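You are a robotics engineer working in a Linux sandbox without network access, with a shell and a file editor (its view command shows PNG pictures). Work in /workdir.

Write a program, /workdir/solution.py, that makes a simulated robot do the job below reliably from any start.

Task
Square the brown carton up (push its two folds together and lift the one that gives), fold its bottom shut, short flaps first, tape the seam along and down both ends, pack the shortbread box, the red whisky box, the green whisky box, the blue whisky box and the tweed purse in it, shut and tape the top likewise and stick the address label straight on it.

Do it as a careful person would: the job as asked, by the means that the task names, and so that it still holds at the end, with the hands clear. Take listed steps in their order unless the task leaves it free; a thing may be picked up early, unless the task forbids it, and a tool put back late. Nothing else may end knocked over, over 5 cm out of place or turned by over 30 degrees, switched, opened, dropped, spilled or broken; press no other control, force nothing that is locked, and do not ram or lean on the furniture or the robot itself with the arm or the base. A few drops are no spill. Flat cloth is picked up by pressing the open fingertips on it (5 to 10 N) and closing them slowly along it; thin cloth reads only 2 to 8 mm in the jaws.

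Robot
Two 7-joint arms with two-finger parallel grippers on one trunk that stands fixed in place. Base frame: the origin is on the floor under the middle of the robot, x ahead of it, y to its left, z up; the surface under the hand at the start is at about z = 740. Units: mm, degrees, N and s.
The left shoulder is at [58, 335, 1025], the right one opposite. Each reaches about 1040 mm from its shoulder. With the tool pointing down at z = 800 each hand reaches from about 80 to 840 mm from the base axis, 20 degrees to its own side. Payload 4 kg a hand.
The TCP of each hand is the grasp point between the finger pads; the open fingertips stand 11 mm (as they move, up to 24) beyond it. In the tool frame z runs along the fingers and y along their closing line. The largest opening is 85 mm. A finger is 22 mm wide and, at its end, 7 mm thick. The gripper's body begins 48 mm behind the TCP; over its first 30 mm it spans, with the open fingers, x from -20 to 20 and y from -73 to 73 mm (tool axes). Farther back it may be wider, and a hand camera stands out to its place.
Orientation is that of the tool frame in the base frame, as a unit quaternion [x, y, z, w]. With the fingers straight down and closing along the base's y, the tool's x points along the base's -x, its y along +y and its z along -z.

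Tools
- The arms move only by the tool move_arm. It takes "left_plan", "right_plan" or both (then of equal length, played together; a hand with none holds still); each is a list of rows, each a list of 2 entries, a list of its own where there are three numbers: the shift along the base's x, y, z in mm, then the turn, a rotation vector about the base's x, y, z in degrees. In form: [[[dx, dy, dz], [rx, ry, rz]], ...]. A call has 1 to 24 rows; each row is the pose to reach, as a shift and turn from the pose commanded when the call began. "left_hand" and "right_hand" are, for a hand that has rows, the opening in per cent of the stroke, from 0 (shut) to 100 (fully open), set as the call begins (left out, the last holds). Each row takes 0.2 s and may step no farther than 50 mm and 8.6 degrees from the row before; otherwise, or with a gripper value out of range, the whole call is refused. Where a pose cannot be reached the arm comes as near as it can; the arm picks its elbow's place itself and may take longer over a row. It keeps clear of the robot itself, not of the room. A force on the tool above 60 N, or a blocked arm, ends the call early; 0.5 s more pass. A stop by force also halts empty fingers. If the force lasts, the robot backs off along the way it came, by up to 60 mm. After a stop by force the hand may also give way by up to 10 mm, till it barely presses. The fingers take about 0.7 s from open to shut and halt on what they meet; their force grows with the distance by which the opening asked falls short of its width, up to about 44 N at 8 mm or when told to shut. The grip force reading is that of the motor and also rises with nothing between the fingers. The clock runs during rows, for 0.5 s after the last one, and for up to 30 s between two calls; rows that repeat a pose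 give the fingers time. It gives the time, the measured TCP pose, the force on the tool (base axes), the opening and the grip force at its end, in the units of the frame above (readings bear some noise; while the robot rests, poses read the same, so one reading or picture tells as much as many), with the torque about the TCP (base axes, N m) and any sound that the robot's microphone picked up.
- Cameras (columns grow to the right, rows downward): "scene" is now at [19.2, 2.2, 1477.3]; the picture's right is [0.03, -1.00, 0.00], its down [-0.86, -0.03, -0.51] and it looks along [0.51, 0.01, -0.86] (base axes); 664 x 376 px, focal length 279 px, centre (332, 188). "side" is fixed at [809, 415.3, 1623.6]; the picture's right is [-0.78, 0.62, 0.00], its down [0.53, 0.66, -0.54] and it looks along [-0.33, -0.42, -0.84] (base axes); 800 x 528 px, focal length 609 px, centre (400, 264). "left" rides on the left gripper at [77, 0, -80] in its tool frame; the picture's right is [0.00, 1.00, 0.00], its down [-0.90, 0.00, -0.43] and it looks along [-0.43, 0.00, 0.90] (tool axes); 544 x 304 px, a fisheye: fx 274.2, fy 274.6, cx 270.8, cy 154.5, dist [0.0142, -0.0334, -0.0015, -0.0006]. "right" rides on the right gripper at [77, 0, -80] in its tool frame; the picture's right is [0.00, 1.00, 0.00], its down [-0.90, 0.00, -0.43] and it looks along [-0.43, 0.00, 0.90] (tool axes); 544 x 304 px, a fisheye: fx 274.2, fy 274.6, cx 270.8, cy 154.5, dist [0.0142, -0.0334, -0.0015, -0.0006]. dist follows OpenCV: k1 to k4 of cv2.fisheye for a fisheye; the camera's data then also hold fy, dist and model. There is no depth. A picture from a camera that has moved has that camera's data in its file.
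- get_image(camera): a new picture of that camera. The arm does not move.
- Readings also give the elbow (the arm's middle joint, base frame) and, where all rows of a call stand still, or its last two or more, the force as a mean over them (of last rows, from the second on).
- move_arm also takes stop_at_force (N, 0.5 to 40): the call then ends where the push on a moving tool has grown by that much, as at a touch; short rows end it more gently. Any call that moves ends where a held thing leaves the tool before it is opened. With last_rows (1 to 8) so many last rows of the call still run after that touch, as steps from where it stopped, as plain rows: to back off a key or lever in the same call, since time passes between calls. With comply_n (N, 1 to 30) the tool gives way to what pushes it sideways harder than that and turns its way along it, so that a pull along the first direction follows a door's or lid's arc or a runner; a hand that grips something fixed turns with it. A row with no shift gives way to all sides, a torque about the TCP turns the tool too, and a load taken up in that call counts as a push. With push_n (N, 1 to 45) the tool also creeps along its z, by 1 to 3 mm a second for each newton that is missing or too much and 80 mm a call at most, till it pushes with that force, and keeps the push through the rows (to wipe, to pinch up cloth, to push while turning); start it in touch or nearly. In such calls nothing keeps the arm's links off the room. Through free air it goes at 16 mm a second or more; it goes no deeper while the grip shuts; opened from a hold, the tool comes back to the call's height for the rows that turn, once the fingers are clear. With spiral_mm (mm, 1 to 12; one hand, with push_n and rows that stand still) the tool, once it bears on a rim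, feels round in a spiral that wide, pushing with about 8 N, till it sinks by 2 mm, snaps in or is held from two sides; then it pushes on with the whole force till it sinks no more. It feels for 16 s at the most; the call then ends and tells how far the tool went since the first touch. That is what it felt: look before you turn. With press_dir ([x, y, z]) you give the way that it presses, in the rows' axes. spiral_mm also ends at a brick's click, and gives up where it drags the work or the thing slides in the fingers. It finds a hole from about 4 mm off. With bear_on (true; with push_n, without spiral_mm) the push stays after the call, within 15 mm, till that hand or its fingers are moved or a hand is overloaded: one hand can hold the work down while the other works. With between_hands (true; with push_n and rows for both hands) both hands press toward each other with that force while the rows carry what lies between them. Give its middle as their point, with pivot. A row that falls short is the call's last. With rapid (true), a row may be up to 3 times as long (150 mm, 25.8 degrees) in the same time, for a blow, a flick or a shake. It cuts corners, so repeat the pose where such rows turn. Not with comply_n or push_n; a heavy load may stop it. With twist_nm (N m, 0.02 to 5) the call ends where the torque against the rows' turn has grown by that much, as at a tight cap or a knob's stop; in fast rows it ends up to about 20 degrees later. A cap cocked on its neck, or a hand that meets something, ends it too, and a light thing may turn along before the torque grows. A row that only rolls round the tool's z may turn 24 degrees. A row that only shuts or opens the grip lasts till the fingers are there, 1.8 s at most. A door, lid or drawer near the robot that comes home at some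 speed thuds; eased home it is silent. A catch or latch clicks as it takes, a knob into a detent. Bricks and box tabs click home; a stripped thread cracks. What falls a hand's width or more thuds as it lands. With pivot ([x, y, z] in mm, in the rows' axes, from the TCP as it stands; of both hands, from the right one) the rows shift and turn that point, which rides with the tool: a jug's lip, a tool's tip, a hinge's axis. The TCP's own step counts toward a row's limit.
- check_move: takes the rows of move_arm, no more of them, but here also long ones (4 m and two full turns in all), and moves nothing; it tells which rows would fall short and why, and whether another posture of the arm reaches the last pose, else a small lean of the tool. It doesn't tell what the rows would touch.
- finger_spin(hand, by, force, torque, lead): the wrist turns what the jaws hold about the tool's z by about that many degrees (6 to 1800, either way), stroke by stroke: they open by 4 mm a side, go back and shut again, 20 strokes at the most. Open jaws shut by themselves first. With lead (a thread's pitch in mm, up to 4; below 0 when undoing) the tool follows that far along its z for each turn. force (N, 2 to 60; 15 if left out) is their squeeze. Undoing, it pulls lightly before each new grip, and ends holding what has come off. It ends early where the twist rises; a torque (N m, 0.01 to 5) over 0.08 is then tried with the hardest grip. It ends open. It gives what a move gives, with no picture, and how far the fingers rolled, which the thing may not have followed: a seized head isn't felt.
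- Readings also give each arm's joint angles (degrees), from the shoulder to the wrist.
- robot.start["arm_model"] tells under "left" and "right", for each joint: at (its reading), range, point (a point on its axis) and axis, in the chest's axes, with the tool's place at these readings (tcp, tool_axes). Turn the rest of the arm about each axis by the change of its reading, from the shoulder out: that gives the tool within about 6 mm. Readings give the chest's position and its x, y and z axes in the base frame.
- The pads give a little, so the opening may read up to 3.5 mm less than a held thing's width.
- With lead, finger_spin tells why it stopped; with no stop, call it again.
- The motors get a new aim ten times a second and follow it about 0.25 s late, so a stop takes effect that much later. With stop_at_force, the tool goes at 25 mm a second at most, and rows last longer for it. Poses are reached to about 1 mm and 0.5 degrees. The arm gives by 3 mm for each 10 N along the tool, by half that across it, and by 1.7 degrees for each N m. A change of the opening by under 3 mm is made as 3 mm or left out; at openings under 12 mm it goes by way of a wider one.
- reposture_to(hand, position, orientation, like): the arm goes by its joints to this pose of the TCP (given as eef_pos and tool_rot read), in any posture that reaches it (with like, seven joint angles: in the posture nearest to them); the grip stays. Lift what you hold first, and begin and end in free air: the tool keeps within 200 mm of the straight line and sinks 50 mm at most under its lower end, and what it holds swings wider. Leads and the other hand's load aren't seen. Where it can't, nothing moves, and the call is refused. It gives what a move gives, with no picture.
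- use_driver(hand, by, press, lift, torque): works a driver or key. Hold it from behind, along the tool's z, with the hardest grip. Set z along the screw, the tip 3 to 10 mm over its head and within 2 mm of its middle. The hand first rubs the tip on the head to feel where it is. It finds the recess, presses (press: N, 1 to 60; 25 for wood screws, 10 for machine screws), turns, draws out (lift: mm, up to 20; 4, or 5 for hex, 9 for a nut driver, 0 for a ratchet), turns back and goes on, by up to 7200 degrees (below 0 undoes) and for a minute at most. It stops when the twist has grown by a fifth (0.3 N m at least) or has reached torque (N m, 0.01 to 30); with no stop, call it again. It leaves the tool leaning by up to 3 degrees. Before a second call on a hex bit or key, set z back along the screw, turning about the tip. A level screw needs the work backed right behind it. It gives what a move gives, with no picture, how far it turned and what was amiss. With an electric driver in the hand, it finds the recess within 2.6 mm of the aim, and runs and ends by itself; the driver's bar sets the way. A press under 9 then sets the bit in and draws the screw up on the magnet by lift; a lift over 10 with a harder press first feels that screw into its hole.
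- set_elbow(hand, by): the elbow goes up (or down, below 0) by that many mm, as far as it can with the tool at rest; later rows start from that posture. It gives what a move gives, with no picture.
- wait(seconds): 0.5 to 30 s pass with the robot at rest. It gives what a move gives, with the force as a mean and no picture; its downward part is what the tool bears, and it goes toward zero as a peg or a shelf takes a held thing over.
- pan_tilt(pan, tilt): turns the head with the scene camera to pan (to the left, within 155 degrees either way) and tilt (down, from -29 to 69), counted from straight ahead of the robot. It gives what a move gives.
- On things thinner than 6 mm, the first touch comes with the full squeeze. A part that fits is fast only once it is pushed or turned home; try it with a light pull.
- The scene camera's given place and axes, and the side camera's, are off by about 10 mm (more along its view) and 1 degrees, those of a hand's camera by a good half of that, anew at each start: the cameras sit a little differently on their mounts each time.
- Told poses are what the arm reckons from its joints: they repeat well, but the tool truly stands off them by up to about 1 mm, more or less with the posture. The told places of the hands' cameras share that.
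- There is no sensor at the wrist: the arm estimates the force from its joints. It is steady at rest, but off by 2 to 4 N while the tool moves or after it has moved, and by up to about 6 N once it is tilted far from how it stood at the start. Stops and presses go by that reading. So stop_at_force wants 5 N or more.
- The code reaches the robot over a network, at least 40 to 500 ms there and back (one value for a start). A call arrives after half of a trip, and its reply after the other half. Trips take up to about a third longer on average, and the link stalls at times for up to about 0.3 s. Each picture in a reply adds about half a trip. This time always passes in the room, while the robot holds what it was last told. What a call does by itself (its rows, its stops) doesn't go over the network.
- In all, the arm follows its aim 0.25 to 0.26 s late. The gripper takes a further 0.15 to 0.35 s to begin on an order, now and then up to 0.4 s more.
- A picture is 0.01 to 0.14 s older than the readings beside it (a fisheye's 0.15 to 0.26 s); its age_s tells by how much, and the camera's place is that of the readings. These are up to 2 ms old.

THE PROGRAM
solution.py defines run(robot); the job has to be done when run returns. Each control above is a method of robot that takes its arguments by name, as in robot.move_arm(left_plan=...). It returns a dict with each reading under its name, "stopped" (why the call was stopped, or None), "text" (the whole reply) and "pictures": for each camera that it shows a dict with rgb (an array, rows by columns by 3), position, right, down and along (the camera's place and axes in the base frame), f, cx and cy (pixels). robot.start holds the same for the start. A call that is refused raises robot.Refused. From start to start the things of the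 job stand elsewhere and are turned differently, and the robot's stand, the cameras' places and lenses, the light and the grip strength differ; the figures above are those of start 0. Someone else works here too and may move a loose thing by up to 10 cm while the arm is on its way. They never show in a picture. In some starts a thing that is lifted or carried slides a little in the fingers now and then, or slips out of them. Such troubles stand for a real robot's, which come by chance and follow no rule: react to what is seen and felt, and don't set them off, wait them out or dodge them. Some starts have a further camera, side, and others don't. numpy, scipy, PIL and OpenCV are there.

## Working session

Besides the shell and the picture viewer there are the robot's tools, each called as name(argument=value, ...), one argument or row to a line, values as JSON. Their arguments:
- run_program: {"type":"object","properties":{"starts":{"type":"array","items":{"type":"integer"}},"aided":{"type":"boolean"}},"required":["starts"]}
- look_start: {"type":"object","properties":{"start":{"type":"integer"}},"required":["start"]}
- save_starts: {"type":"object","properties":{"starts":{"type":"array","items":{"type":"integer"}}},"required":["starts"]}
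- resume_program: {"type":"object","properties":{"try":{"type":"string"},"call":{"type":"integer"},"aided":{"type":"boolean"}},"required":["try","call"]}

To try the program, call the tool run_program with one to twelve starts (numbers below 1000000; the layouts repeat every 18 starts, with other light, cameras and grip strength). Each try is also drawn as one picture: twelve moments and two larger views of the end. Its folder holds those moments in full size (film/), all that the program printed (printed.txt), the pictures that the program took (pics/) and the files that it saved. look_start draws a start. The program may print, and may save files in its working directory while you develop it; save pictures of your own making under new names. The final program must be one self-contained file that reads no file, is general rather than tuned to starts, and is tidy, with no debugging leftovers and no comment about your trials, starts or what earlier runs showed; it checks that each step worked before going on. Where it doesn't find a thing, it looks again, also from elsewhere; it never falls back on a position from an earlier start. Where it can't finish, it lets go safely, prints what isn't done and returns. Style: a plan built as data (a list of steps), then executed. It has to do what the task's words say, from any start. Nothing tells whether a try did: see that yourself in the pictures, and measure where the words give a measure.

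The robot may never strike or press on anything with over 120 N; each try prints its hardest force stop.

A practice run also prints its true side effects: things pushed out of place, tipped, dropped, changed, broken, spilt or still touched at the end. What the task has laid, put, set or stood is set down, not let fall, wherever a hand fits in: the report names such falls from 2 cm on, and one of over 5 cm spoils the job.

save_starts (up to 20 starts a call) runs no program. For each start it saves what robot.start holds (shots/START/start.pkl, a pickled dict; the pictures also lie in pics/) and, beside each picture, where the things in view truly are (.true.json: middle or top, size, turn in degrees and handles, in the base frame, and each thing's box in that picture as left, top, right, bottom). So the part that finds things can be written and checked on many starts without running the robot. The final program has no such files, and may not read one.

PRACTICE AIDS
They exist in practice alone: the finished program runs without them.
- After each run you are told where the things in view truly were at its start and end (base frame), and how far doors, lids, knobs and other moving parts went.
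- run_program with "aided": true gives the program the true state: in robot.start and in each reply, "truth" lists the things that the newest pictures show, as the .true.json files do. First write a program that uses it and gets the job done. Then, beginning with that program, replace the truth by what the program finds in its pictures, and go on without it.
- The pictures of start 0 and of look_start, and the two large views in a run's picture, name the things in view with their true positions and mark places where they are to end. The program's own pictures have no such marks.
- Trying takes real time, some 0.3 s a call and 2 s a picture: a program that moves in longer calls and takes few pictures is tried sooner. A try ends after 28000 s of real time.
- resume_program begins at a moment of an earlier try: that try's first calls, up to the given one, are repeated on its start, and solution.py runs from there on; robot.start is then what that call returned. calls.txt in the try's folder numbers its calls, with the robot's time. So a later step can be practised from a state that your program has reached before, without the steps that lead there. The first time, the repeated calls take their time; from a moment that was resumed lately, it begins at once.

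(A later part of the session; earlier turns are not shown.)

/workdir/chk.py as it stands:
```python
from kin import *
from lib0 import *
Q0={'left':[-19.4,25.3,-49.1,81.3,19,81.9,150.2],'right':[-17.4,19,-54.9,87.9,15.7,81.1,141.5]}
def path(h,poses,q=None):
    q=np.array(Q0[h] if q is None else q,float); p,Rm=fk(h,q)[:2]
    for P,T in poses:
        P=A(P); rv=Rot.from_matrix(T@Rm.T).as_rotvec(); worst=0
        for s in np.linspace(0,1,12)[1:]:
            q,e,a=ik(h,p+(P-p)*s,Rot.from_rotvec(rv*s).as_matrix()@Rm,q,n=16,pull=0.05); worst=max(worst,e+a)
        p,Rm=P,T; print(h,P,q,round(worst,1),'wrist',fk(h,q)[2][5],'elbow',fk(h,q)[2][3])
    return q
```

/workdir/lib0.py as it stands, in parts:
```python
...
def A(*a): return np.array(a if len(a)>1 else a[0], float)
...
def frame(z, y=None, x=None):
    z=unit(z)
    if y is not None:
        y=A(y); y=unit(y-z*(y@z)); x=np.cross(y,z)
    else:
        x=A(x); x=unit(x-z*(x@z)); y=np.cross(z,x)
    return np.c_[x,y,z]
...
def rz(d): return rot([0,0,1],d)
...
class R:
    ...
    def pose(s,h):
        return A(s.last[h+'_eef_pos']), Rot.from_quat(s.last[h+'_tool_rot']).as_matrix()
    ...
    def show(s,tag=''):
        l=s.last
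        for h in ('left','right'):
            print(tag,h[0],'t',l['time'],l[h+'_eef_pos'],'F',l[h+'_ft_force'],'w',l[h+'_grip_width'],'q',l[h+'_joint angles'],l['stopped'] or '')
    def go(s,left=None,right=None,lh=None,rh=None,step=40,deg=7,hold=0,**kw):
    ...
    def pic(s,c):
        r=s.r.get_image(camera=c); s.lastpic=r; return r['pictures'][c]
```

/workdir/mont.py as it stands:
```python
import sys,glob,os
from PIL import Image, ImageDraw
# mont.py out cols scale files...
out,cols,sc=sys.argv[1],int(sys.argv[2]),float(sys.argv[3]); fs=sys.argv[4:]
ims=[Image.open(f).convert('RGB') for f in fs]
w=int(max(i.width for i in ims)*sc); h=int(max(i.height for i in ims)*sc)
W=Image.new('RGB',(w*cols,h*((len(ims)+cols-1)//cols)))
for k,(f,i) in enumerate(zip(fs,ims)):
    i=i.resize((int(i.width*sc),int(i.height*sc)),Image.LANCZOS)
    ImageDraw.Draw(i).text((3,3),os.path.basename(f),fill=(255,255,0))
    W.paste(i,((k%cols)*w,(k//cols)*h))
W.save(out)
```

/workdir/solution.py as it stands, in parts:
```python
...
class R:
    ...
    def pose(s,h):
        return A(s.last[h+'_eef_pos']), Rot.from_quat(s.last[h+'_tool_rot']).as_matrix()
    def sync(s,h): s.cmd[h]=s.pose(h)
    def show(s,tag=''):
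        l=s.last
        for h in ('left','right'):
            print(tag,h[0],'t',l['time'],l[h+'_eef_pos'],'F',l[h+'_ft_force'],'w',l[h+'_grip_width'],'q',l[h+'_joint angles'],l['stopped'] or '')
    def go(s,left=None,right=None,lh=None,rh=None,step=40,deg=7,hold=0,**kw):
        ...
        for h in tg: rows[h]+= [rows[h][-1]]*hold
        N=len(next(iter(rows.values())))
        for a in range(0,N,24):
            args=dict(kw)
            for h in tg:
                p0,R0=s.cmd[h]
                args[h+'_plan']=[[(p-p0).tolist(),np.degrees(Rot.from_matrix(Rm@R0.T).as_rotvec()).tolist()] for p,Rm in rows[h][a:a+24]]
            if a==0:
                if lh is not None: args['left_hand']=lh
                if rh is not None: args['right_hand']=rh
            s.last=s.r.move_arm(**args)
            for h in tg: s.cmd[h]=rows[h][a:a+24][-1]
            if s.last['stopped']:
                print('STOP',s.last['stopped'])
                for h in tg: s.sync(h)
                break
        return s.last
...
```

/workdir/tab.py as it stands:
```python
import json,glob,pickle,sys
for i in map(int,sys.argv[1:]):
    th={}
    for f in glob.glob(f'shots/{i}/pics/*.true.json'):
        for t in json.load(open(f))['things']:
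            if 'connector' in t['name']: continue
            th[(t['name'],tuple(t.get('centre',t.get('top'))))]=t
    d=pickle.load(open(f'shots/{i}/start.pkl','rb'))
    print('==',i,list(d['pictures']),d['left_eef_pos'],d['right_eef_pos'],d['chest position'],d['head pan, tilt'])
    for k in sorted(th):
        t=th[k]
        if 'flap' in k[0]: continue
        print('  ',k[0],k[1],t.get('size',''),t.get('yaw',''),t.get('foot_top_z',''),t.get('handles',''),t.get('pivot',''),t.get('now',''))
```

View /workdir/v/a.png

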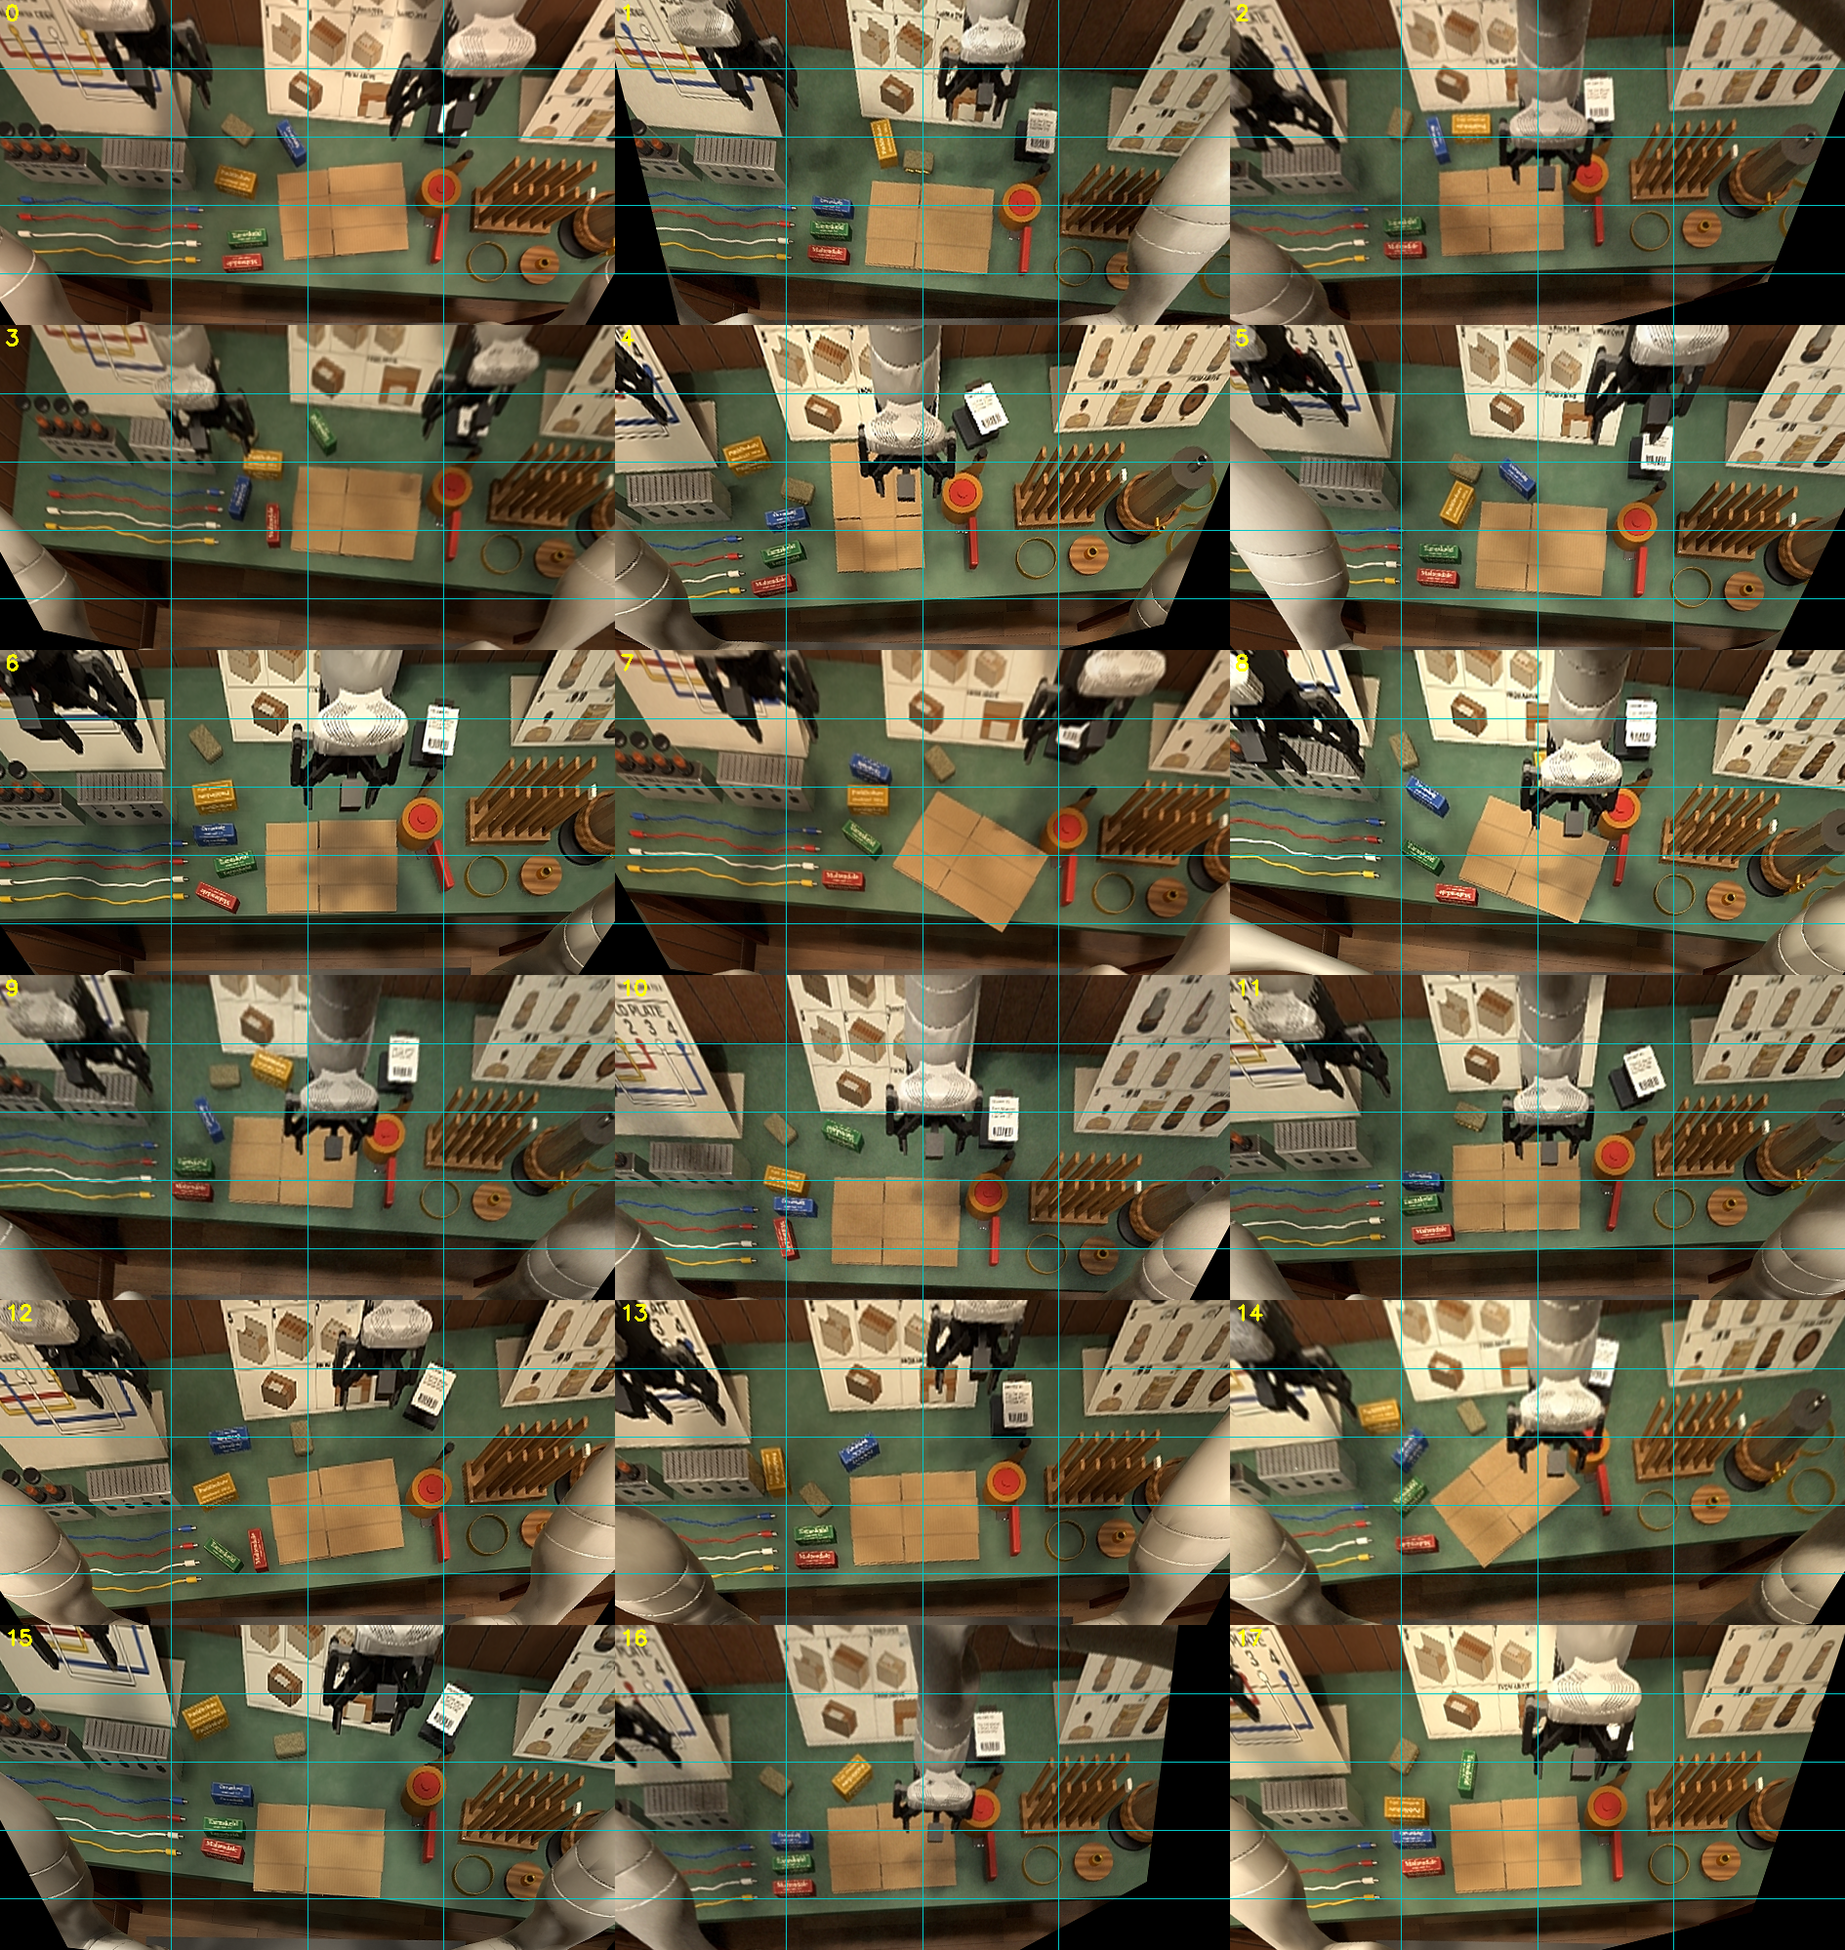

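```bash
cd /workdir
cat >> lib0.py <<'E'
def tr(reply,pref='brown carton'):
    out=[]
    for t in reply.get('truth',[]):
        n=t['name']
        if 'connector' in n or 'stave' in n or not (n.startswith(pref) or 'tape' in n and 'gun' not in n): continue
        n=n.replace('brown carton','C').replace(' flap','').replace('bottom','b').replace('top','t')
        if 'now' in t: out.append(f"{n[2:]}={t['now']:.0f}")
        elif n=='C': out.append(f"C{t['centre']}y{t['yaw']:.0f}t{t['tilt']}")
        elif n=='C inside': out.append(f"in{t['top']}")
        else: out.append(str(t))
    return ' '.join(sorted(out)).replace('.0','')
def thing(reply,name): return [t for t in reply['truth'] if t['name']==name]
def brief(r,tag=''):
    l=r.last
    print(tag,*[f"{h[0]}{A(l[h+'_eef_pos']).round().astype(int)} F{A(l[h+'_ft_force'])}" for h in ('left','right')],tr(l),*[k for k in l if 'leant' in k or 'sound' in k])
E
cat > t4.py <<'E'
def run(robot):
    r=R(robot); Z=A(0,0,1)
    c=thing(robot.start,'brown carton')[0]; C=A(c['centre']); C[2]=740
    a=rz(c['yaw'])[:,0]; b=np.cross(Z,a)     # a: to the right fold, b: to the top flaps
    def tilt(side,t,cam):  # side=+1 right hand
        z=-Z*np.cos(np.radians(t))-side*a*np.sin(np.radians(t)); return frame(z,x=cam*side*a)
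    RL=tilt(-1,45,-1); RR=tilt(1,0,1)
    TIP=21
    def L(s,h): return (C+a*s+Z*h-RL@A(-11,0,TIP),RL)      # lower edge of left tip
    def Rr(s,h): return (C+a*s-b*25+Z*h-RR@A(-11,0,TIP),RR)   # inner edge of right tip
    r.go(left=L(-125,120),right=Rr(264,120),lh=50,rh=40); r.show()
    r.go(left=L(-125,10),right=Rr(264,10)); r.pic('side'); brief(r)
    r.go(left=L(-125,-5),stop_at_force=6); brief(r,'ltouch'); zl=(r.pose('left')[0]-L(-125,0)[0])[2]
    r.go(right=Rr(264,-5),stop_at_force=6); brief(r,'rtouch'); zr=(r.pose('right')[0]-Rr(264,0)[0])[2]
    print(zl,zr)
    r.go(left=L(-117,zl+1.5),right=Rr(264,zr+2)); brief(r)
    r.go(right=Rr(245,zr+2),stop_at_force=8); brief(r,'push'); s0=(r.pose('right')[0]-Rr(0,0)[0])@a; print(s0); r.pic('side')
    for th in (3,6,10,15,25,40,60,75,90):
        t=np.radians(th); s=s0-150*(1-np.cos(t))-1; h=zr+2+max(0,150*np.sin(t)-5)
        r.go(right=Rr(s,h),step=8); brief(r,th)
        if th in (15,60,90): r.pic('side'); r.pic('scene'); print(tr(r.lastpic))
    r.go(right=Rr(s+60,h+20),step=5); brief(r,'rel'); r.pic('side'); print(tr(r.lastpic))
    r.last=robot.wait(seconds=10); brief(r)
E
cat lib0.py t4.py > solution.py
```

```text
(no output)
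```

run_program(
  starts=[0],
  aided=true,
)

```text
start 0: the program ran to its end; ended at 37 s after 26 calls; force stops 0; side effects: none; picture: runs/006_start0/film.png
truly, at the start (base frame, mm): brown carton middle [483.0, -17.0, 742.0], turned -86.0 degrees; shortbread box middle [566.0, 215.0, 758.0], turned -105.0 degrees; brown carton inside top [439.0, -21.0, 818.0], turned -86.0 degrees; whisky box middle [333.0, 197.0, 758.0], turned 94.0 degrees; whisky box middle [403.0, 183.0, 758.0], turned -85.0 degrees; whisky box middle [678.0, 57.0, 758.0], turned -149.0 degrees; tweed purse middle [722.0, 212.0, 752.0], turned 54.0 degrees; address label middle [710.0, -386.0, 815.0], turned -101.0 degrees; brown carton back bottom flap middle [406.0, -173.0, 751.0], turned to 0.0 degrees (shut 90.0, open 0.0); brown carton back wall middle [495.0, -167.0, 751.0], turned to 178.0 degrees (shut 90.0, open 0.0); blue connector middle [495.0, 341.0, 748.0], turned 176.0 degrees; red connector middle [445.0, 344.0, 748.0], turned 176.0 degrees; white connector middle [395.0, 347.0, 748.0], turned 176.0 degrees; brown carton back top flap middle [583.0, -160.0, 751.0], turned to 0.0 degrees (shut 90.0, open 0.0); yellow connector middle [348.0, 350.0, 748.0], turned 176.0 degrees; red tape gun middle [486.0, -361.0, 769.0], turned -9.0 degrees
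truly, at the end (base frame, mm): brown carton middle [483.0, -17.0, 742.0], turned -86.0 degrees; shortbread box middle [566.0, 215.0, 758.0], turned -105.0 degrees; brown carton inside top [439.0, -21.0, 818.0], turned -86.0 degrees; whisky box middle [333.0, 197.0, 758.0], turned 94.0 degrees; whisky box middle [403.0, 183.0, 758.0], turned -85.0 degrees; whisky box middle [678.0, 57.0, 758.0], turned -149.0 degrees; tweed purse middle [722.0, 212.0, 752.0], turned 54.0 degrees; address label middle [710.0, -386.0, 815.0], turned -101.0 degrees; brown carton left wall middle [481.0, 18.0, 748.0], turned to 2.0 degrees (shut 90.0, open 0.0); brown carton left top flap middle [565.0, 24.0, 748.0], turned to 0.0 degrees (shut 90.0, open 0.0); brown carton left bottom flap middle [396.0, 11.0, 748.0], turned to 0.0 degrees (shut 90.0, open 0.0); brown carton front top flap middle [572.0, -10.0, 742.0], turned to 0.0 degrees (shut 90.0, open 0.0); brown carton front bottom flap middle [395.0, -24.0, 742.0], turned to 0.0 degrees (shut 90.0, open 0.0); blue connector middle [495.0, 341.0, 748.0], turned 176.0 degrees; red connector middle [445.0, 344.0, 748.0], turned 176.0 degrees; white connector middle [395.0, 347.0, 748.0], turned 176.0 degrees
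truly, parts that move: brown carton back bottom flap turns from 90 (shut) to 0 (open) degrees: 0 at the start, 0 to 0 on the way, 0 at the end; brown carton back wall turns from 90 (shut) to 0 (open) degrees: 178 at the start, 178 to 178 on the way, 178 at the end; brown carton back top flap turns from 90 (shut) to 0 (open) degrees: 0 at the start, 0 to 0 on the way, 0 at the end; brown carton left wall turns from 90 (shut) to 0 (open) degrees: 2 at the start, 2 to 2 on the way, 2 at the end; brown carton left top flap turns from 90 (shut) to 0 (open) degrees: 0 at the start, 0 to 0 on the way, 0 at the end; brown carton left bottom flap turns from 90 (shut) to 0 (open) degrees: 0 at the start, 0 to 0 on the way, 0 at the end; brown carton front top flap turns from 90 (shut) to 0 (open) degrees: 0 at the start, 0 to 0 on the way, 0 at the end; brown carton front bottom flap turns from 90 (shut) to 0 (open) degrees: 0 at the start, 0 to 0 on the way, 0 at the end
back wall=178 front t=0 in[439, -21, 818] left b=0 left t=0 left wall=2
221.0976391122861
3 l[477 123 805] F[ 0.2 -0.6 -3.3] r[ 463 -226  835] F[ 0.4 -1.1 -1.2] C[483, -17, 742]y-86t0 back b=0 back t=0 back wall=178 front t=0 in[439, -21, 818] left b=0 left t=0 left wall=2
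6 l[477 123 805] F[ 0.1 -0.6 -3.4] r[ 462 -226  841] F[ 0.3 -0.4 -1.3] C[483, -17, 742]y-86t0 back b=0 back t=0 back wall=178 front t=0 in[439, -21, 818] left b=0 left t=0 left wall=2
10 l[477 123 805] F[ 0.2 -0.6 -3.4] r[ 462 -224  852] F[ 0.5  1.6 -2. ] C[483, -17, 742]y-86t0 back b=0 back t=0 back wall=178 front t=0 in[439, -21, 818] left b=0 left t=0 left wall=2
15 l[477 123 805] F[ 0.  -0.5 -3.3] r[ 462 -221  865] F[ 0.4 -0.1 -1.9] C[483, -17, 742]y-86t0 back b=0 back t=0 back wall=178 front t=0 in[439, -21, 818] left b=0 left t=0 left wall=2
C[483, -17, 742]y-86t0 back b=0 back t=0 back wall=178 front t=0 in[439, -21, 818] left b=0 left t=0 left wall=2
25 l[477 123 805] F[ 0.1 -0.4 -3.3] r[ 462 -212  890] F[ 1.6  0.6 -1.1] C[483, -17, 742]y-86t0 back b=0 back t=0 back wall=178 front b=0 front t=0 in[439, -21, 818] left b=0 left t=0 left wall=2
40 l[477 123 805] F[ 0.1 -0.4 -3.3] r[ 460 -191  923] F[ 0.5 -0.6 -2.2] C[483, -17, 742]y-86t0 back b=0 back t=0 back wall=178 front b=0 front t=0 in[439, -21, 818] left b=0 left t=0 left wall=2
60 l[477 123 805] F[ 0.1 -0.4 -3.3] r[ 457 -152  956] F[1.1 0.5 0. ] C[483, -17, 742]y-86t0 back b=0 back wall=178 front b=0 front t=0 in[439, -21, 818] left b=0 left t=0 left wall=2
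C[483, -17, 742]y-86t0 back b=0 back wall=178 front b=0 front t=0 in[439, -21, 818] left b=0 left t=0 left wall=2
75 l[477 123 805] F[ 0.1 -0.5 -3.3] r[ 455 -115  972] F[ 0.5 -1.  -1.2] C[483, -17, 742]y-86t0 back wall=178 front b=0 front t=0 in[439, -21, 818] left b=0 left t=0 left wall=2
90 l[477 123 805] F[ 0.1 -0.7 -3.3] r[452 -76 977] F[ 0.4 -1.4  0.2] C[483, -17, 742]y-86t0 back wall=178 front b=0 front t=0 in[439, -21, 818] left b=0 left t=0 left wall=2
C[483, -17, 742]y-86t0 back wall=178 front b=0 front t=0 in[439, -21, 818] left b=0 left t=0 left wall=2
rel l[477 123 805] F[ 0.1 -0.5 -3.4] r[ 456 -137  996] F[ 1.5  1.7 -1.3] C[483, -17, 742]y-86t0 front b=0 front t=0 in[439, -21, 818] left b=0 left t=0 left wall=2
C[483, -17, 742]y-86t0 front b=0 front t=0 in[439, -21, 818] left b=0 left t=0 left wall=2
 l[477 123 805] F[ 0.2 -0.5 -3.3] r[ 456 -137  996] F[ 1.5  1.9 -1.5] C[483, -17, 742]y-86t0 front b=0 front t=0 in[439, -21, 818] left b=0 left t=0 left wall=2
```

```bash
cd /workdir/runs/006_start0; head -16 printed.txt | cut -c1-170; cd pics; python3 /workdir/mont.py /workdir/v/a.png 2 1 $(ls *side.png | sed -n 2,3p)
```

```text
 l t 3.4 [475.9, 131.0, 905.8] F [-0.1, 0.0, -0.2] w 42.4 q [-28.3, 40.0, -42.8, 106.4, -21.5, 41.6, 109.3] 
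 r t 3.4 [466.2, -269.8, 917.4] F [1.5, 0.7, 1.1] w 34.4 q [-28.5, 83.8, -120.3, 103.2, 75.6, 117.5, 175.2] 
 l[476 131 795] F[-0.1 -0.1  1. ] r[ 465 -270  807] F[ 1.4 -1.1  1.2] C[483, -17, 742]y-86t0 back b=0 back t=0 back wall=178 front t=0 in[439, -21, 818] left b=0 left t=0
ltouch l[476 131 781] F[ 0.8 -0.5  0.9] r[ 465 -270  808] F[ 1.4 -1.1  1.4] C[483, -17, 742]y-86t0 back b=0 back t=0 back wall=178 front t=0 in[439, -21, 818] left b=0 le
rtouch l[476 131 781] F[ 0.8 -0.6  0.9] r[ 465 -271  793] F[ 1.  -0.9  0.5] C[483, -17, 742]y-86t0 back b=0 back t=0 back wall=178 front t=0 in[439, -21, 818] left b=0 le
18.372583002030524 31.799999999999955
 l[477 123 806] F[ 0.2 -0.7 -2.6] r[ 466 -270  831] F[ 2.3  0.9 -0.6] C[483, -17, 742]y-86t0 back b=0 back wall=178 front b=0 front t=0 in[439, -21, 818] left b=0 left t=
push l[477 123 805] F[ 0.  -0.6 -3.3] r[ 464 -251  832] F[ 2.1 -0.2 -0.4] C[483, -17, 742]y-86t0 back b=0 back t=0 back wall=178 front t=0 in[439, -21, 818] left b=0 left
221.0976391122861
3 l[477 123 805] F[ 0.2 -0.6 -3.3] r[ 463 -226  835] F[ 0.4 -1.1 -1.2] C[483, -17, 742]y-86t0 back b=0 back t=0 back wall=178 front t=0 in[439, -21, 818] left b=0 left t=
6 l[477 123 805] F[ 0.1 -0.6 -3.4] r[ 462 -226  841] F[ 0.3 -0.4 -1.3] C[483, -17, 742]y-86t0 back b=0 back t=0 back wall=178 front t=0 in[439, -21, 818] left b=0 left t=
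10 l[477 123 805] F[ 0.2 -0.6 -3.4] r[ 462 -224  852] F[ 0.5  1.6 -2. ] C[483, -17, 742]y-86t0 back b=0 back t=0 back wall=178 front t=0 in[439, -21, 818] left b=0 left t
15 l[477 123 805] F[ 0.  -0.5 -3.3] r[ 462 -221  865] F[ 0.4 -0.1 -1.9] C[483, -17, 742]y-86t0 back b=0 back t=0 back wall=178 front t=0 in[439, -21, 818] left b=0 left t
C[483, -17, 742]y-86t0 back b=0 back t=0 back wall=178 front t=0 in[439, -21, 818] left b=0 left t=0 left wall=2
25 l[477 123 805] F[ 0.1 -0.4 -3.3] r[ 462 -212  890] F[ 1.6  0.6 -1.1] C[483, -17, 742]y-86t0 back b=0 back t=0 back wall=178 front b=0 front t=0 in[439, -21, 818] left 
40 l[477 123 805] F[ 0.1 -0.4 -3.3] r[ 460 -191  923] F[ 0.5 -0.6 -2.2] C[483, -17, 742]y-86t0 back b=0 back t=0 back wall=178 front b=0 front t=0 in[439, -21, 818] left 
```

View /workdir/v/a.png

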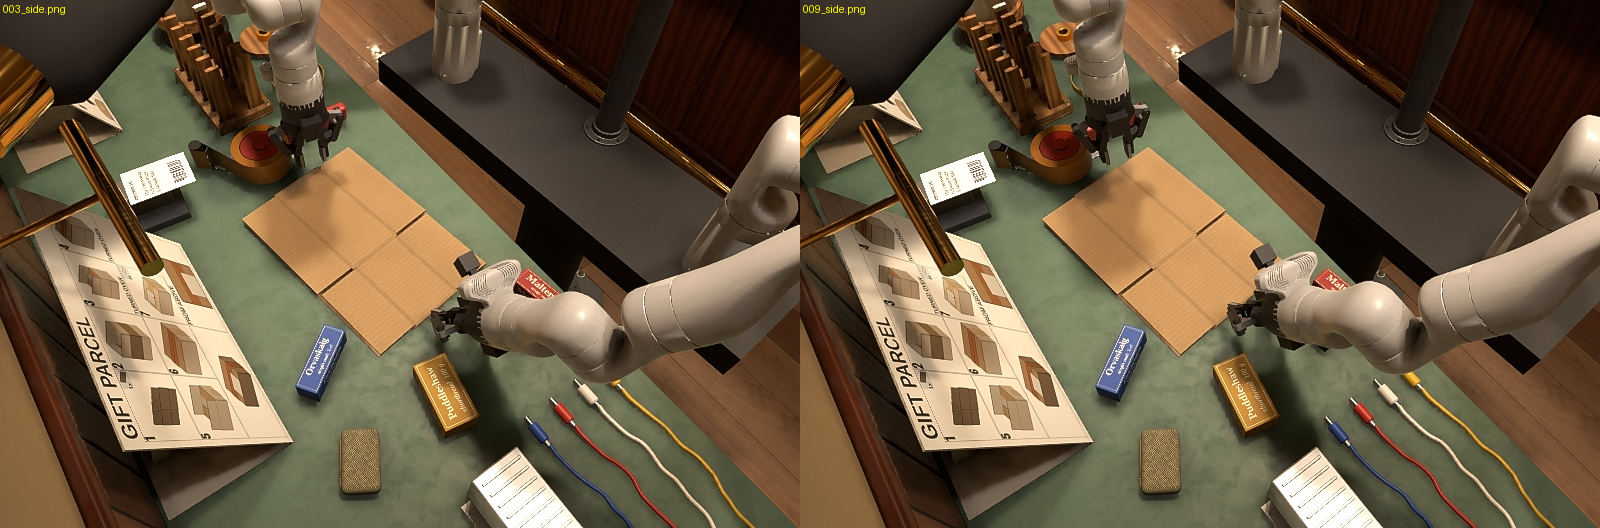

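```bash
cd /workdir; cat > lib0.py <<'E'
import numpy as np, json, pickle, time
from scipy.spatial.transform import Rotation as Rot
np.set_printoptions(precision=1, suppress=True, linewidth=160)
def A(*a): return np.array(a if len(a)>1 else a[0], float)
X,Y,Z=np.eye(3)
def unit(v): v=A(v); return v/np.linalg.norm(v)
def sd(d): return np.sin(np.radians(d))
def cd(d): return np.cos(np.radians(d))
def frame(z, y=None, x=None):
    z=unit(z)
    if y is not None:
        y=A(y); y=unit(y-z*(y@z)); x=np.cross(y,z)
    else:
        x=A(x); x=unit(x-z*(x@z)); y=np.cross(z,x)
    return np.c_[x,y,z]
def rot(axis,deg): return Rot.from_rotvec(unit(axis)*np.radians(deg)).as_matrix()
def rz(d): return rot([0,0,1],d)
DOWN=frame([0,0,-1],y=[0,1,0])
# ---- kinematics (S-R-S)
LO=A(-175,-126,-175,2,-175,-117,-175); HI=A(175,126,175,145,175,117,175)
SIGN={'left':A(-1,1,1,1,1,1,1),'right':A(1,1,-1,1,-1,1,-1)}
SH={'left':A(60,330,1025),'right':A(60,-330,1025)}
L1,L2,L3=420.8,314.4,309.5
def _Rz(t):
    c,s,o,l=np.cos(t),np.sin(t),0*t,0*t+1; return np.stack([c,-s,o,s,c,o,o,o,l],-1).reshape(t.shape+(3,3))
def _Ry(t):
    c,s,o,l=np.cos(t),np.sin(t),0*t,0*t+1; return np.stack([c,o,s,o,l,o,-s,o,c],-1).reshape(t.shape+(3,3))
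FLIP=np.diag([-1.,-1,1])
def fk(h,q):
    t=np.radians(np.asarray(q,float))*SIGN[h]; Rm=np.eye(3); ax=[]; Rs=[]
    for i in range(7):
        Rm=Rm@(_Ry if i%2 else _Rz)(t[...,i]); ax.append(Rm[...,:,1 if i%2 else 2]*SIGN[h][i]); Rs.append(Rm)
    E=SH[h]+L1*Rs[1][...,:,2]; W=E+L2*Rs[3][...,:,2]; P=W+L3*Rm[...,:,2]
    return P,Rm@FLIP,E,W,np.stack(ax,-2)
def wrap(d): return (d+180)%360-180
def iks(h,p,Rm,step=6):
    W=p-L3*Rm[:,2]; d=W-SH[h]; D=np.linalg.norm(d)
    c4=(D*D-L1*L1-L2*L2)/(2*L1*L2)
    if abs(c4)>1: return np.zeros((0,7))
    q4=np.arccos(c4); n=d/D; e1=unit(Z-n*n[2]); e2=np.cross(n,e1)
    al=(L1*L1+D*D-L2*L2)/(2*D); rr=np.sqrt(L1*L1-al*al); sw=np.radians(np.arange(-180,180,step))
    u=(al*n+rr*(np.cos(sw)[:,None]*e1+np.sin(sw)[:,None]*e2))/L1; f=(d-u*L1)/L2; out=[]
    for s2 in (1,-1):
        t2=s2*np.arccos(np.clip(u[:,2],-1,1)); t1=np.arctan2(s2*u[:,1],s2*u[:,0]); R2=_Rz(t1)@_Ry(t2)
        fl=np.einsum('nji,nj->ni',R2,f); t3=np.arctan2(fl[:,1],fl[:,0]); R4=R2@_Rz(t3)@_Ry(q4+0*t3)
        M=R4.transpose(0,2,1)@(Rm@FLIP)
        for s6 in (1,-1):
            t6=s6*np.arccos(np.clip(M[:,2,2],-1,1)); t5=np.arctan2(s6*M[:,1,2],s6*M[:,0,2]); t7=np.arctan2(s6*M[:,2,1],-s6*M[:,2,0])
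            out.append(np.degrees(np.stack([t1,t2,t3,q4+0*t3,t5,t6,t7],-1))*SIGN[h])
    q=np.concatenate(out); return q[((q>=LO)&(q<=HI)).all(1)]
def follow(h,q,poses):
    q=np.array(q,float); out=[]
    for p,Rm in poses:
        for it in range(3):
            P,T,E,W,ax=fk(h,q); o=np.stack([SH[h]+0*E]*3+[E]*2+[W]*2,-2)
            J=np.concatenate([np.cross(ax,P[...,None,:]-o)/300,ax],-1)
            e=np.concatenate([(p-P)/300,Rot.from_matrix(Rm@np.swapaxes(T,-1,-2)).as_rotvec()],-1)
            q=q+np.degrees(J@np.linalg.solve(np.swapaxes(J,-1,-2)@J+1e-3*np.eye(6),e[...,None]))[...,0]
        out.append(q)
    return np.array(out)
def margin(q): return np.minimum(q-LO,HI-q).min(-1)
def dense(poses,step=40,deg=7):
    out=[poses[0]]
    for p,Rm in poses[1:]:
        p0,R0=out[-1]; rv=Rot.from_matrix(Rm@R0.T).as_rotvec()
        k=max(1,int(np.ceil(max(np.linalg.norm(p-p0)/step,np.degrees(np.linalg.norm(rv))/deg))))
        out+=[(p0+(p-p0)*j/k,Rot.from_rotvec(rv*j/k).as_matrix()@R0) for j in range(1,k+1)]
    return out
def posture(h,poses,qnow=None,info=False):
    q=iks(h,*poses[0]); sg=1 if h=='left' else -1
    if not len(q): return None
    Q=follow(h,q,dense(poses)); P,T,E,W,_=fk(h,Q)
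    m=margin(Q).min(0); cost=np.maximum(0,25-m)**2*0.1
    cost+=np.maximum(0,330-sg*E[...,1]).max(0)*0.1+np.maximum(0,1150-E[...,2]).max(0)*0.1+np.maximum(0,sg*E[...,1]-450).max(0)*0.03+np.maximum(0,-E[...,0]).max(0)*0.1
    cost+=np.abs(np.diff(Q,axis=0)).max((0,2),initial=0)*0.3+30*(q[:,1]<0)
    if qnow is not None: cost+=np.abs(q-qnow).max(1)*0.05
    k=cost.argmin()
    return (q[k],m[k],Q[:,k],cost[k]) if info else q[k]
class R:
    def __init__(s,robot):
        s.r=robot; s.last=robot.start; s.cmd={}
        for h in ('left','right'): s.sync(h)
    def pose(s,h):
        return A(s.last[h+'_eef_pos']), Rot.from_quat(s.last[h+'_tool_rot']).as_matrix()
    def q(s,h): return A(s.last[h+'_joint angles'])
    def F(s,h): return A(s.last[h+'_ft_force'])
    def sync(s,h): s.cmd[h]=s.pose(h)
    def show(s,tag=''):
        l=s.last
        for h in ('left','right'):
            print(tag,h[0],'t',l['time'],l[h+'_eef_pos'],'F',l[h+'_ft_force'],'w',l[h+'_grip_width'],'q',l[h+'_joint angles'],l['stopped'] or '')
    def rp(s,h,*poses):
        poses=[(A(p),T) for p,T in poses]; q,m,_,c=posture(h,poses,s.q(h),True); p,Rm=poses[0]; t=s.last['time']
        s.last=s.r.reposture_to(hand=h,position=p.tolist(),orientation=Rot.from_matrix(Rm).as_quat().tolist(),like=q.tolist()); s.sync(h)
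        print('rp',h,q.round(),'got',s.q(h).round(),'margin',round(m),'dt',round(s.last['time']-t,1),s.last['stopped'] or '')
    def go(s,left=None,right=None,lh=None,rh=None,step=40,deg=7,hold=0,**kw):
        tg={h:(v if isinstance(v,list) else [v]) for h,v in (('left',left),('right',right)) if v is not None}
        n=len(next(iter(tg.values())))
        cur={h:s.cmd[h] for h in tg}; rows={h:[] for h in tg}
        for i in range(n):
            nx={h:(A(tg[h][i][0]) if tg[h][i][0] is not None else cur[h][0], tg[h][i][1] if tg[h][i][1] is not None else cur[h][1]) for h in tg}
            k=1
            for h in tg:
                k=max(k,int(np.ceil(np.linalg.norm(nx[h][0]-cur[h][0])/step)),int(np.ceil(np.degrees(Rot.from_matrix(nx[h][1]@cur[h][1].T).magnitude())/deg)))
            for h in tg:
                rv=Rot.from_matrix(nx[h][1]@cur[h][1].T).as_rotvec()
                for j in range(1,k+1):
                    rows[h].append((cur[h][0]+(nx[h][0]-cur[h][0])*j/k, Rot.from_rotvec(rv*j/k).as_matrix()@cur[h][1]))
            cur=nx
        for h in tg: rows[h]+= [rows[h][-1]]*hold
        N=len(next(iter(rows.values())))
        for a in range(0,N,24):
            args=dict(kw)
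            for h in tg:
                p0,R0=s.cmd[h]
                args[h+'_plan']=[[(p-p0).tolist(),np.degrees(Rot.from_matrix(Rm@R0.T).as_rotvec()).tolist()] for p,Rm in rows[h][a:a+24]]
            if a==0:
                if lh is not None: args['left_hand']=lh
                if rh is not None: args['right_hand']=rh
            s.last=s.r.move_arm(**args)
            for h in tg: s.cmd[h]=rows[h][a:a+24][-1]
            ex=[l for l in s.last['text'].split('\n') if not l.startswith(('time','left_','right_','chest','head','stops so')) and 'joints allow' not in l]
            if ex: print('  !',ex)
            if s.last['stopped'] or any(np.linalg.norm(s.cmd[h][0]-s.pose(h)[0])>15 for h in tg):
                for h in tg: s.sync(h)
                break
        return s.last
    def pic(s,c):
        r=s.r.get_image(camera=c); s.lastpic=r; return r['pictures'][c]
def tr(reply,pref='brown carton'):
    out=[]
    for t in reply.get('truth',[]):
        n=t['name']
        if 'connector' in n or 'stave' in n or not (n.startswith(pref) or 'tape' in n and 'gun' not in n): continue
        n=n.replace('brown carton','C').replace(' flap','').replace('bottom','b').replace('top','t')
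        if 'now' in t: out.append(f"{n[2].upper()}{n[-1] if 'wall' not in n else 'w'}={t['now']:.0f}")
        elif n=='C': out.append(f"C{t['centre']}y{t['yaw']:.0f}t{t['tilt']}")
        elif n=='C inside': out.append(f"in{t['top']}")
        else: out.append(str(t))
    return ' '.join(sorted(out)).replace('.0','').replace(', ',',')
def thing(reply,name): return [t for t in reply['truth'] if t['name']==name]
def brief(r,tag='',t=True):
    l=r.last
    print(tag,*[f"{h[0]}{A(l[h+'_eef_pos']).round().astype(int)} F{A(l[h+'_ft_force']).round().astype(int)}" for h in ('left','right')],tr(l) if t else '')
E
python3 - <<'E'
import re
s=open('/workdir/t4.py').read()
s=s.replace("    r.go(left=L(-125,120),right=Rr(264,120),lh=50,rh=40); r.show()","    r.rp('left',L(-125,200),L(-125,0)); r.rp('right',Rr(264,220),Rr(264,0),Rr(100,150))\n    r.go(left=L(-125,120),right=Rr(264,120),lh=50,rh=40)")
s=s.replace("r.pic('side'); r.pic('scene'); print(tr(r.lastpic))","r.pic('side')")
open('/workdir/t4.py','w').write(s)
E
python3 -c "
from lib0 import *
q=[13.3, 48.4, -6.4, 78.4, 36.0, 68.3, 53.4]; P,T,*_=fk('right',q); print(P)
Q=iks('right',P,T); print(len(Q),np.abs(fk('right',Q)[0]-P).max(),np.abs(fk('right',Q)[1]-T).max())
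P,T,*_=fk('left',[-19.4,25.3,-49.1,81.3,19,81.9,150.2]); print(P,T)
t=time.time(); print(posture('left',[(P,T),(P-200*Z,T)]),time.time()-t)
"; cat lib0.py t4.py > solution.py
```

```text
[ 601.7 -321.1  849.3]
138 4.547473508864641e-13 7.060324547225605e-16
[ 500.5  235.7 1052. ] [[-1. -0.  0.]
 [-0.  1. -0.]
 [-0. -0. -1.]]
[-27.1  31.  -66.1  81.3  28.1  85.5 141.9] 0.010206460952758789
```

run_program(
  starts=[0],
  aided=true,
)

```text
start 0: the program ran to its end; ended at 50 s after 25 calls; force stops 0; side effects: none; picture: runs/007_start0/film.png
truly, at the start (base frame, mm): brown carton middle [483.0, -17.0, 742.0], turned -86.0 degrees; shortbread box middle [566.0, 215.0, 758.0], turned -105.0 degrees; brown carton inside top [439.0, -21.0, 818.0], turned -86.0 degrees; whisky box middle [333.0, 197.0, 758.0], turned 94.0 degrees; whisky box middle [403.0, 183.0, 758.0], turned -85.0 degrees; whisky box middle [678.0, 57.0, 758.0], turned -149.0 degrees; tweed purse middle [722.0, 212.0, 752.0], turned 54.0 degrees; address label middle [710.0, -386.0, 815.0], turned -101.0 degrees; brown carton back bottom flap middle [406.0, -173.0, 751.0], turned to 0.0 degrees (shut 90.0, open 0.0); brown carton back wall middle [495.0, -167.0, 751.0], turned to 178.0 degrees (shut 90.0, open 0.0); blue connector middle [495.0, 341.0, 748.0], turned 176.0 degrees; red connector middle [445.0, 344.0, 748.0], turned 176.0 degrees; white connector middle [395.0, 347.0, 748.0], turned 176.0 degrees; brown carton back top flap middle [583.0, -160.0, 751.0], turned to 0.0 degrees (shut 90.0, open 0.0); yellow connector middle [348.0, 350.0, 748.0], turned 176.0 degrees; red tape gun middle [486.0, -361.0, 769.0], turned -9.0 degrees
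truly, at the end (base frame, mm): brown carton middle [487.0, 41.0, 742.0], turned -88.0 degrees; shortbread box middle [566.0, 215.0, 758.0], turned -105.0 degrees; brown carton inside top [443.0, 39.0, 819.0], turned -88.0 degrees; whisky box middle [333.0, 197.0, 758.0], turned 94.0 degrees; whisky box middle [406.0, 208.0, 758.0], turned -91.0 degrees; whisky box middle [678.0, 57.0, 758.0], turned -149.0 degrees; tweed purse middle [722.0, 212.0, 752.0], turned 54.0 degrees; address label middle [710.0, -386.0, 815.0], turned -101.0 degrees; brown carton left wall middle [486.0, 76.0, 748.0], turned to 2.0 degrees (shut 90.0, open 0.0); brown carton left bottom flap middle [401.0, 73.0, 748.0], turned to 0.4 degrees (shut 90.0, open 0.0); brown carton left top flap middle [571.0, 79.0, 748.0], turned to 0.2 degrees (shut 90.0, open 0.0); brown carton front bottom flap middle [399.0, 38.0, 742.0], turned to -0.0 degrees (shut 90.0, open 0.0); brown carton front top flap middle [576.0, 44.0, 742.0], turned to -0.0 degrees (shut 90.0, open 0.0); brown carton right wall middle [494.0, -144.0, 744.0], turned to 2.0 degrees (shut 90.0, open 0.0); brown carton back wall middle [493.0, -109.0, 751.0], turned to 178.0 degrees (shut 90.0, open 0.0); brown carton right bottom flap middle [409.0, -147.0, 744.0], turned to -0.0 degrees (shut 90.0, open 0.0)
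truly, parts that move: brown carton back bottom flap turns from 90 (shut) to 0 (open) degrees: 0 at the start, 0 to 0.4 on the way, 0.4 at the end; brown carton back wall turns from 90 (shut) to 0 (open) degrees: 178 at the start, 178 to 178 on the way, 178 at the end; brown carton back top flap turns from 90 (shut) to 0 (open) degrees: 0 at the start, 0 to 0.4 on the way, 0.4 at the end; brown carton left wall turns from 90 (shut) to 0 (open) degrees: 2 at the start, 2 to 2.1 on the way, 2 at the end; brown carton left top flap turns from 90 (shut) to 0 (open) degrees: 0 at the start, 0 to 0.2 on the way, 0.2 at the end; brown carton left bottom flap turns from 90 (shut) to 0 (open) degrees: 0 at the start, 0 to 0.4 on the way, 0.4 at the end; brown carton front top flap turns from 90 (shut) to 0 (open) degrees: 0 at the start, 0 to 0 on the way, -0 at the end; brown carton front bottom flap turns from 90 (shut) to 0 (open) degrees: 0 at the start, 0 to 0 on the way, -0 at the end
on the tool changed by as much as was asked; the commanded pose now lies on the row's line, as far along as the tool got"]
ltouch l[473 114 768] F[ 2  1 -1] r[ 478 -293  772] F[ 0  1 -1] Bb=0 Bw=178 C[483,-17,742]y-86t0 Fb=0 Ft=0 Lb=0 Lt=0 Lw=2 in[439,-21,818]
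  ! ["stopped in row 1 (right hand): the force on the tool changed by as much as was asked; the commanded pose now lies on the row's line, as far along as the tool got"]
rtouch l[473 115 768] F[ 0  0 -1] r[ 478 -293  764] F[1 1 2] Bb=0 Bw=178 C[483,-17,742]y-86t0 Fb=0 Ft=0 Lb=0 Lt=0 Lw=2 in[439,-21,818]
4.872583002030524 2.5
 l[474 108 769] F[ 1  1 -1] r[ 477 -293  766] F[1 0 0] Bb=0 Bw=178 C[483,-17,742]y-86t0 Fb=0 Ft=0 Lb=0 Lt=0 Lw=2 in[439,-21,818]
push l[474 108 771] F[0 2 1] r[ 475 -275  766] F[ 1 -3 -1] Bb=0 Bw=178 C[484,-3,742]y-86t0 Fb=0 Ft=0 Lb=0 Lt=0 Lw=2 in[440,-6,818]
245.60000907228087
3 l[474 108 771] F[0 2 1] r[ 474 -274  767] F[ 0 -4 -1] Bb=0 Bw=178 C[484,-2,742]y-86t0 Fb=0 Ft=0 Lb=0 Lt=0 Lw=2 in[440,-5,819]
6 l[474 108 771] F[0 3 1] r[ 475 -274  775] F[ 0 -2 -3] Bb=0 Bw=178 C[485,-2,745]y-86t1 Fb=0 Ft=0 Lb=0 Lt=0 Lw=2 in[440,-3,821]
10 l[474 108 771] F[0 3 2] r[ 475 -273  786] F[ 1 -4 -1] Bb=0 Bw=178 C[484,-1,748]y-86t3 Fb=0 Ft=0 Lb=0 Lt=0 Lw=2 in[440,0,824]
15 l[474 108 771] F[0 4 2] r[ 475 -271  799] F[ 2 -5 -2] Bb=0 Bw=178 C[484,0,752]y-86t5 Fb=0 Ft=0 Lb=0 Lt=0 Lw=2 in[439,4,828]
25 l[475 109 772] F[0 6 7] r[ 474 -264  824] F[ 1 -9 -2] Bb=0 Bw=178 C[484,3,759]y-86t9 Fb=0 Ft=0 Lb=0 Lt=0 Lw=2 in[439,13,835]
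40 l[475 114 774] F[ 0  9 11] r[ 473 -249  857] F[ -1 -19   2] Bb=0 Bw=178 C[485,13,769]y-87t14 Fb=0 Ft=0 Lb=0 Lt=0 Lw=2 in[439,29,843]
60 l[479 120 777] F[-2 21 19] r[ 469 -223  893] F[  1 -34   9] Bb=0 Bt=0 Bw=178 C[486,30,780]y-88t20 Fb=0 Ft=0 Lb=0 Lt=0 Lw=2 in[441,55,852]
  ! ['stopped in row 7 (right hand): the arm was blocked; the commanded pose is now the measured one']
75 l[480 121 778] F[ 0  1 -1] r[ 449 -213  904] F[-1  2  1] Bb=0 Bw=178 C[487,41,742]y-88t0 Fb=-0 Ft=-0 Lb=0 Lt=0 Lw=2 in[443,39,819]
90 l[479 121 778] F[ 1  0 -2] r[ 465 -124  911] F[ 0 -1 -1] Bb=0 Bt=0 Bw=178 C[487,41,742]y-88t0 Fb=-0 Ft=-0 Lb=0 Lt=0 Lw=2 in[443,39,819]
rel l[479 121 778] F[ 1  0 -2] r[ 469 -184  931] F[ 0  2 -1] Bb=0 Bw=178 C[487,41,742]y-88t0 Fb=-0 Ft=-0 Lb=0 Lt=0 Lw=2 in[443,39,819]
Bb=0 Bw=178 C[487,41,742]y-88t0 Fb=-0 Ft=-0 Lb=0 Lt=0 Lw=2 in[443,39,819]
 l[479 121 778] F[ 1  0 -2] r[ 469 -184  931] F[ 0  2 -1] Bb=0 Bw=178 C[487,41,742]y-88t0 Fb=-0 Ft=-0 Lb=0 Lt=0 Lw=2 in[443,39,819]
```

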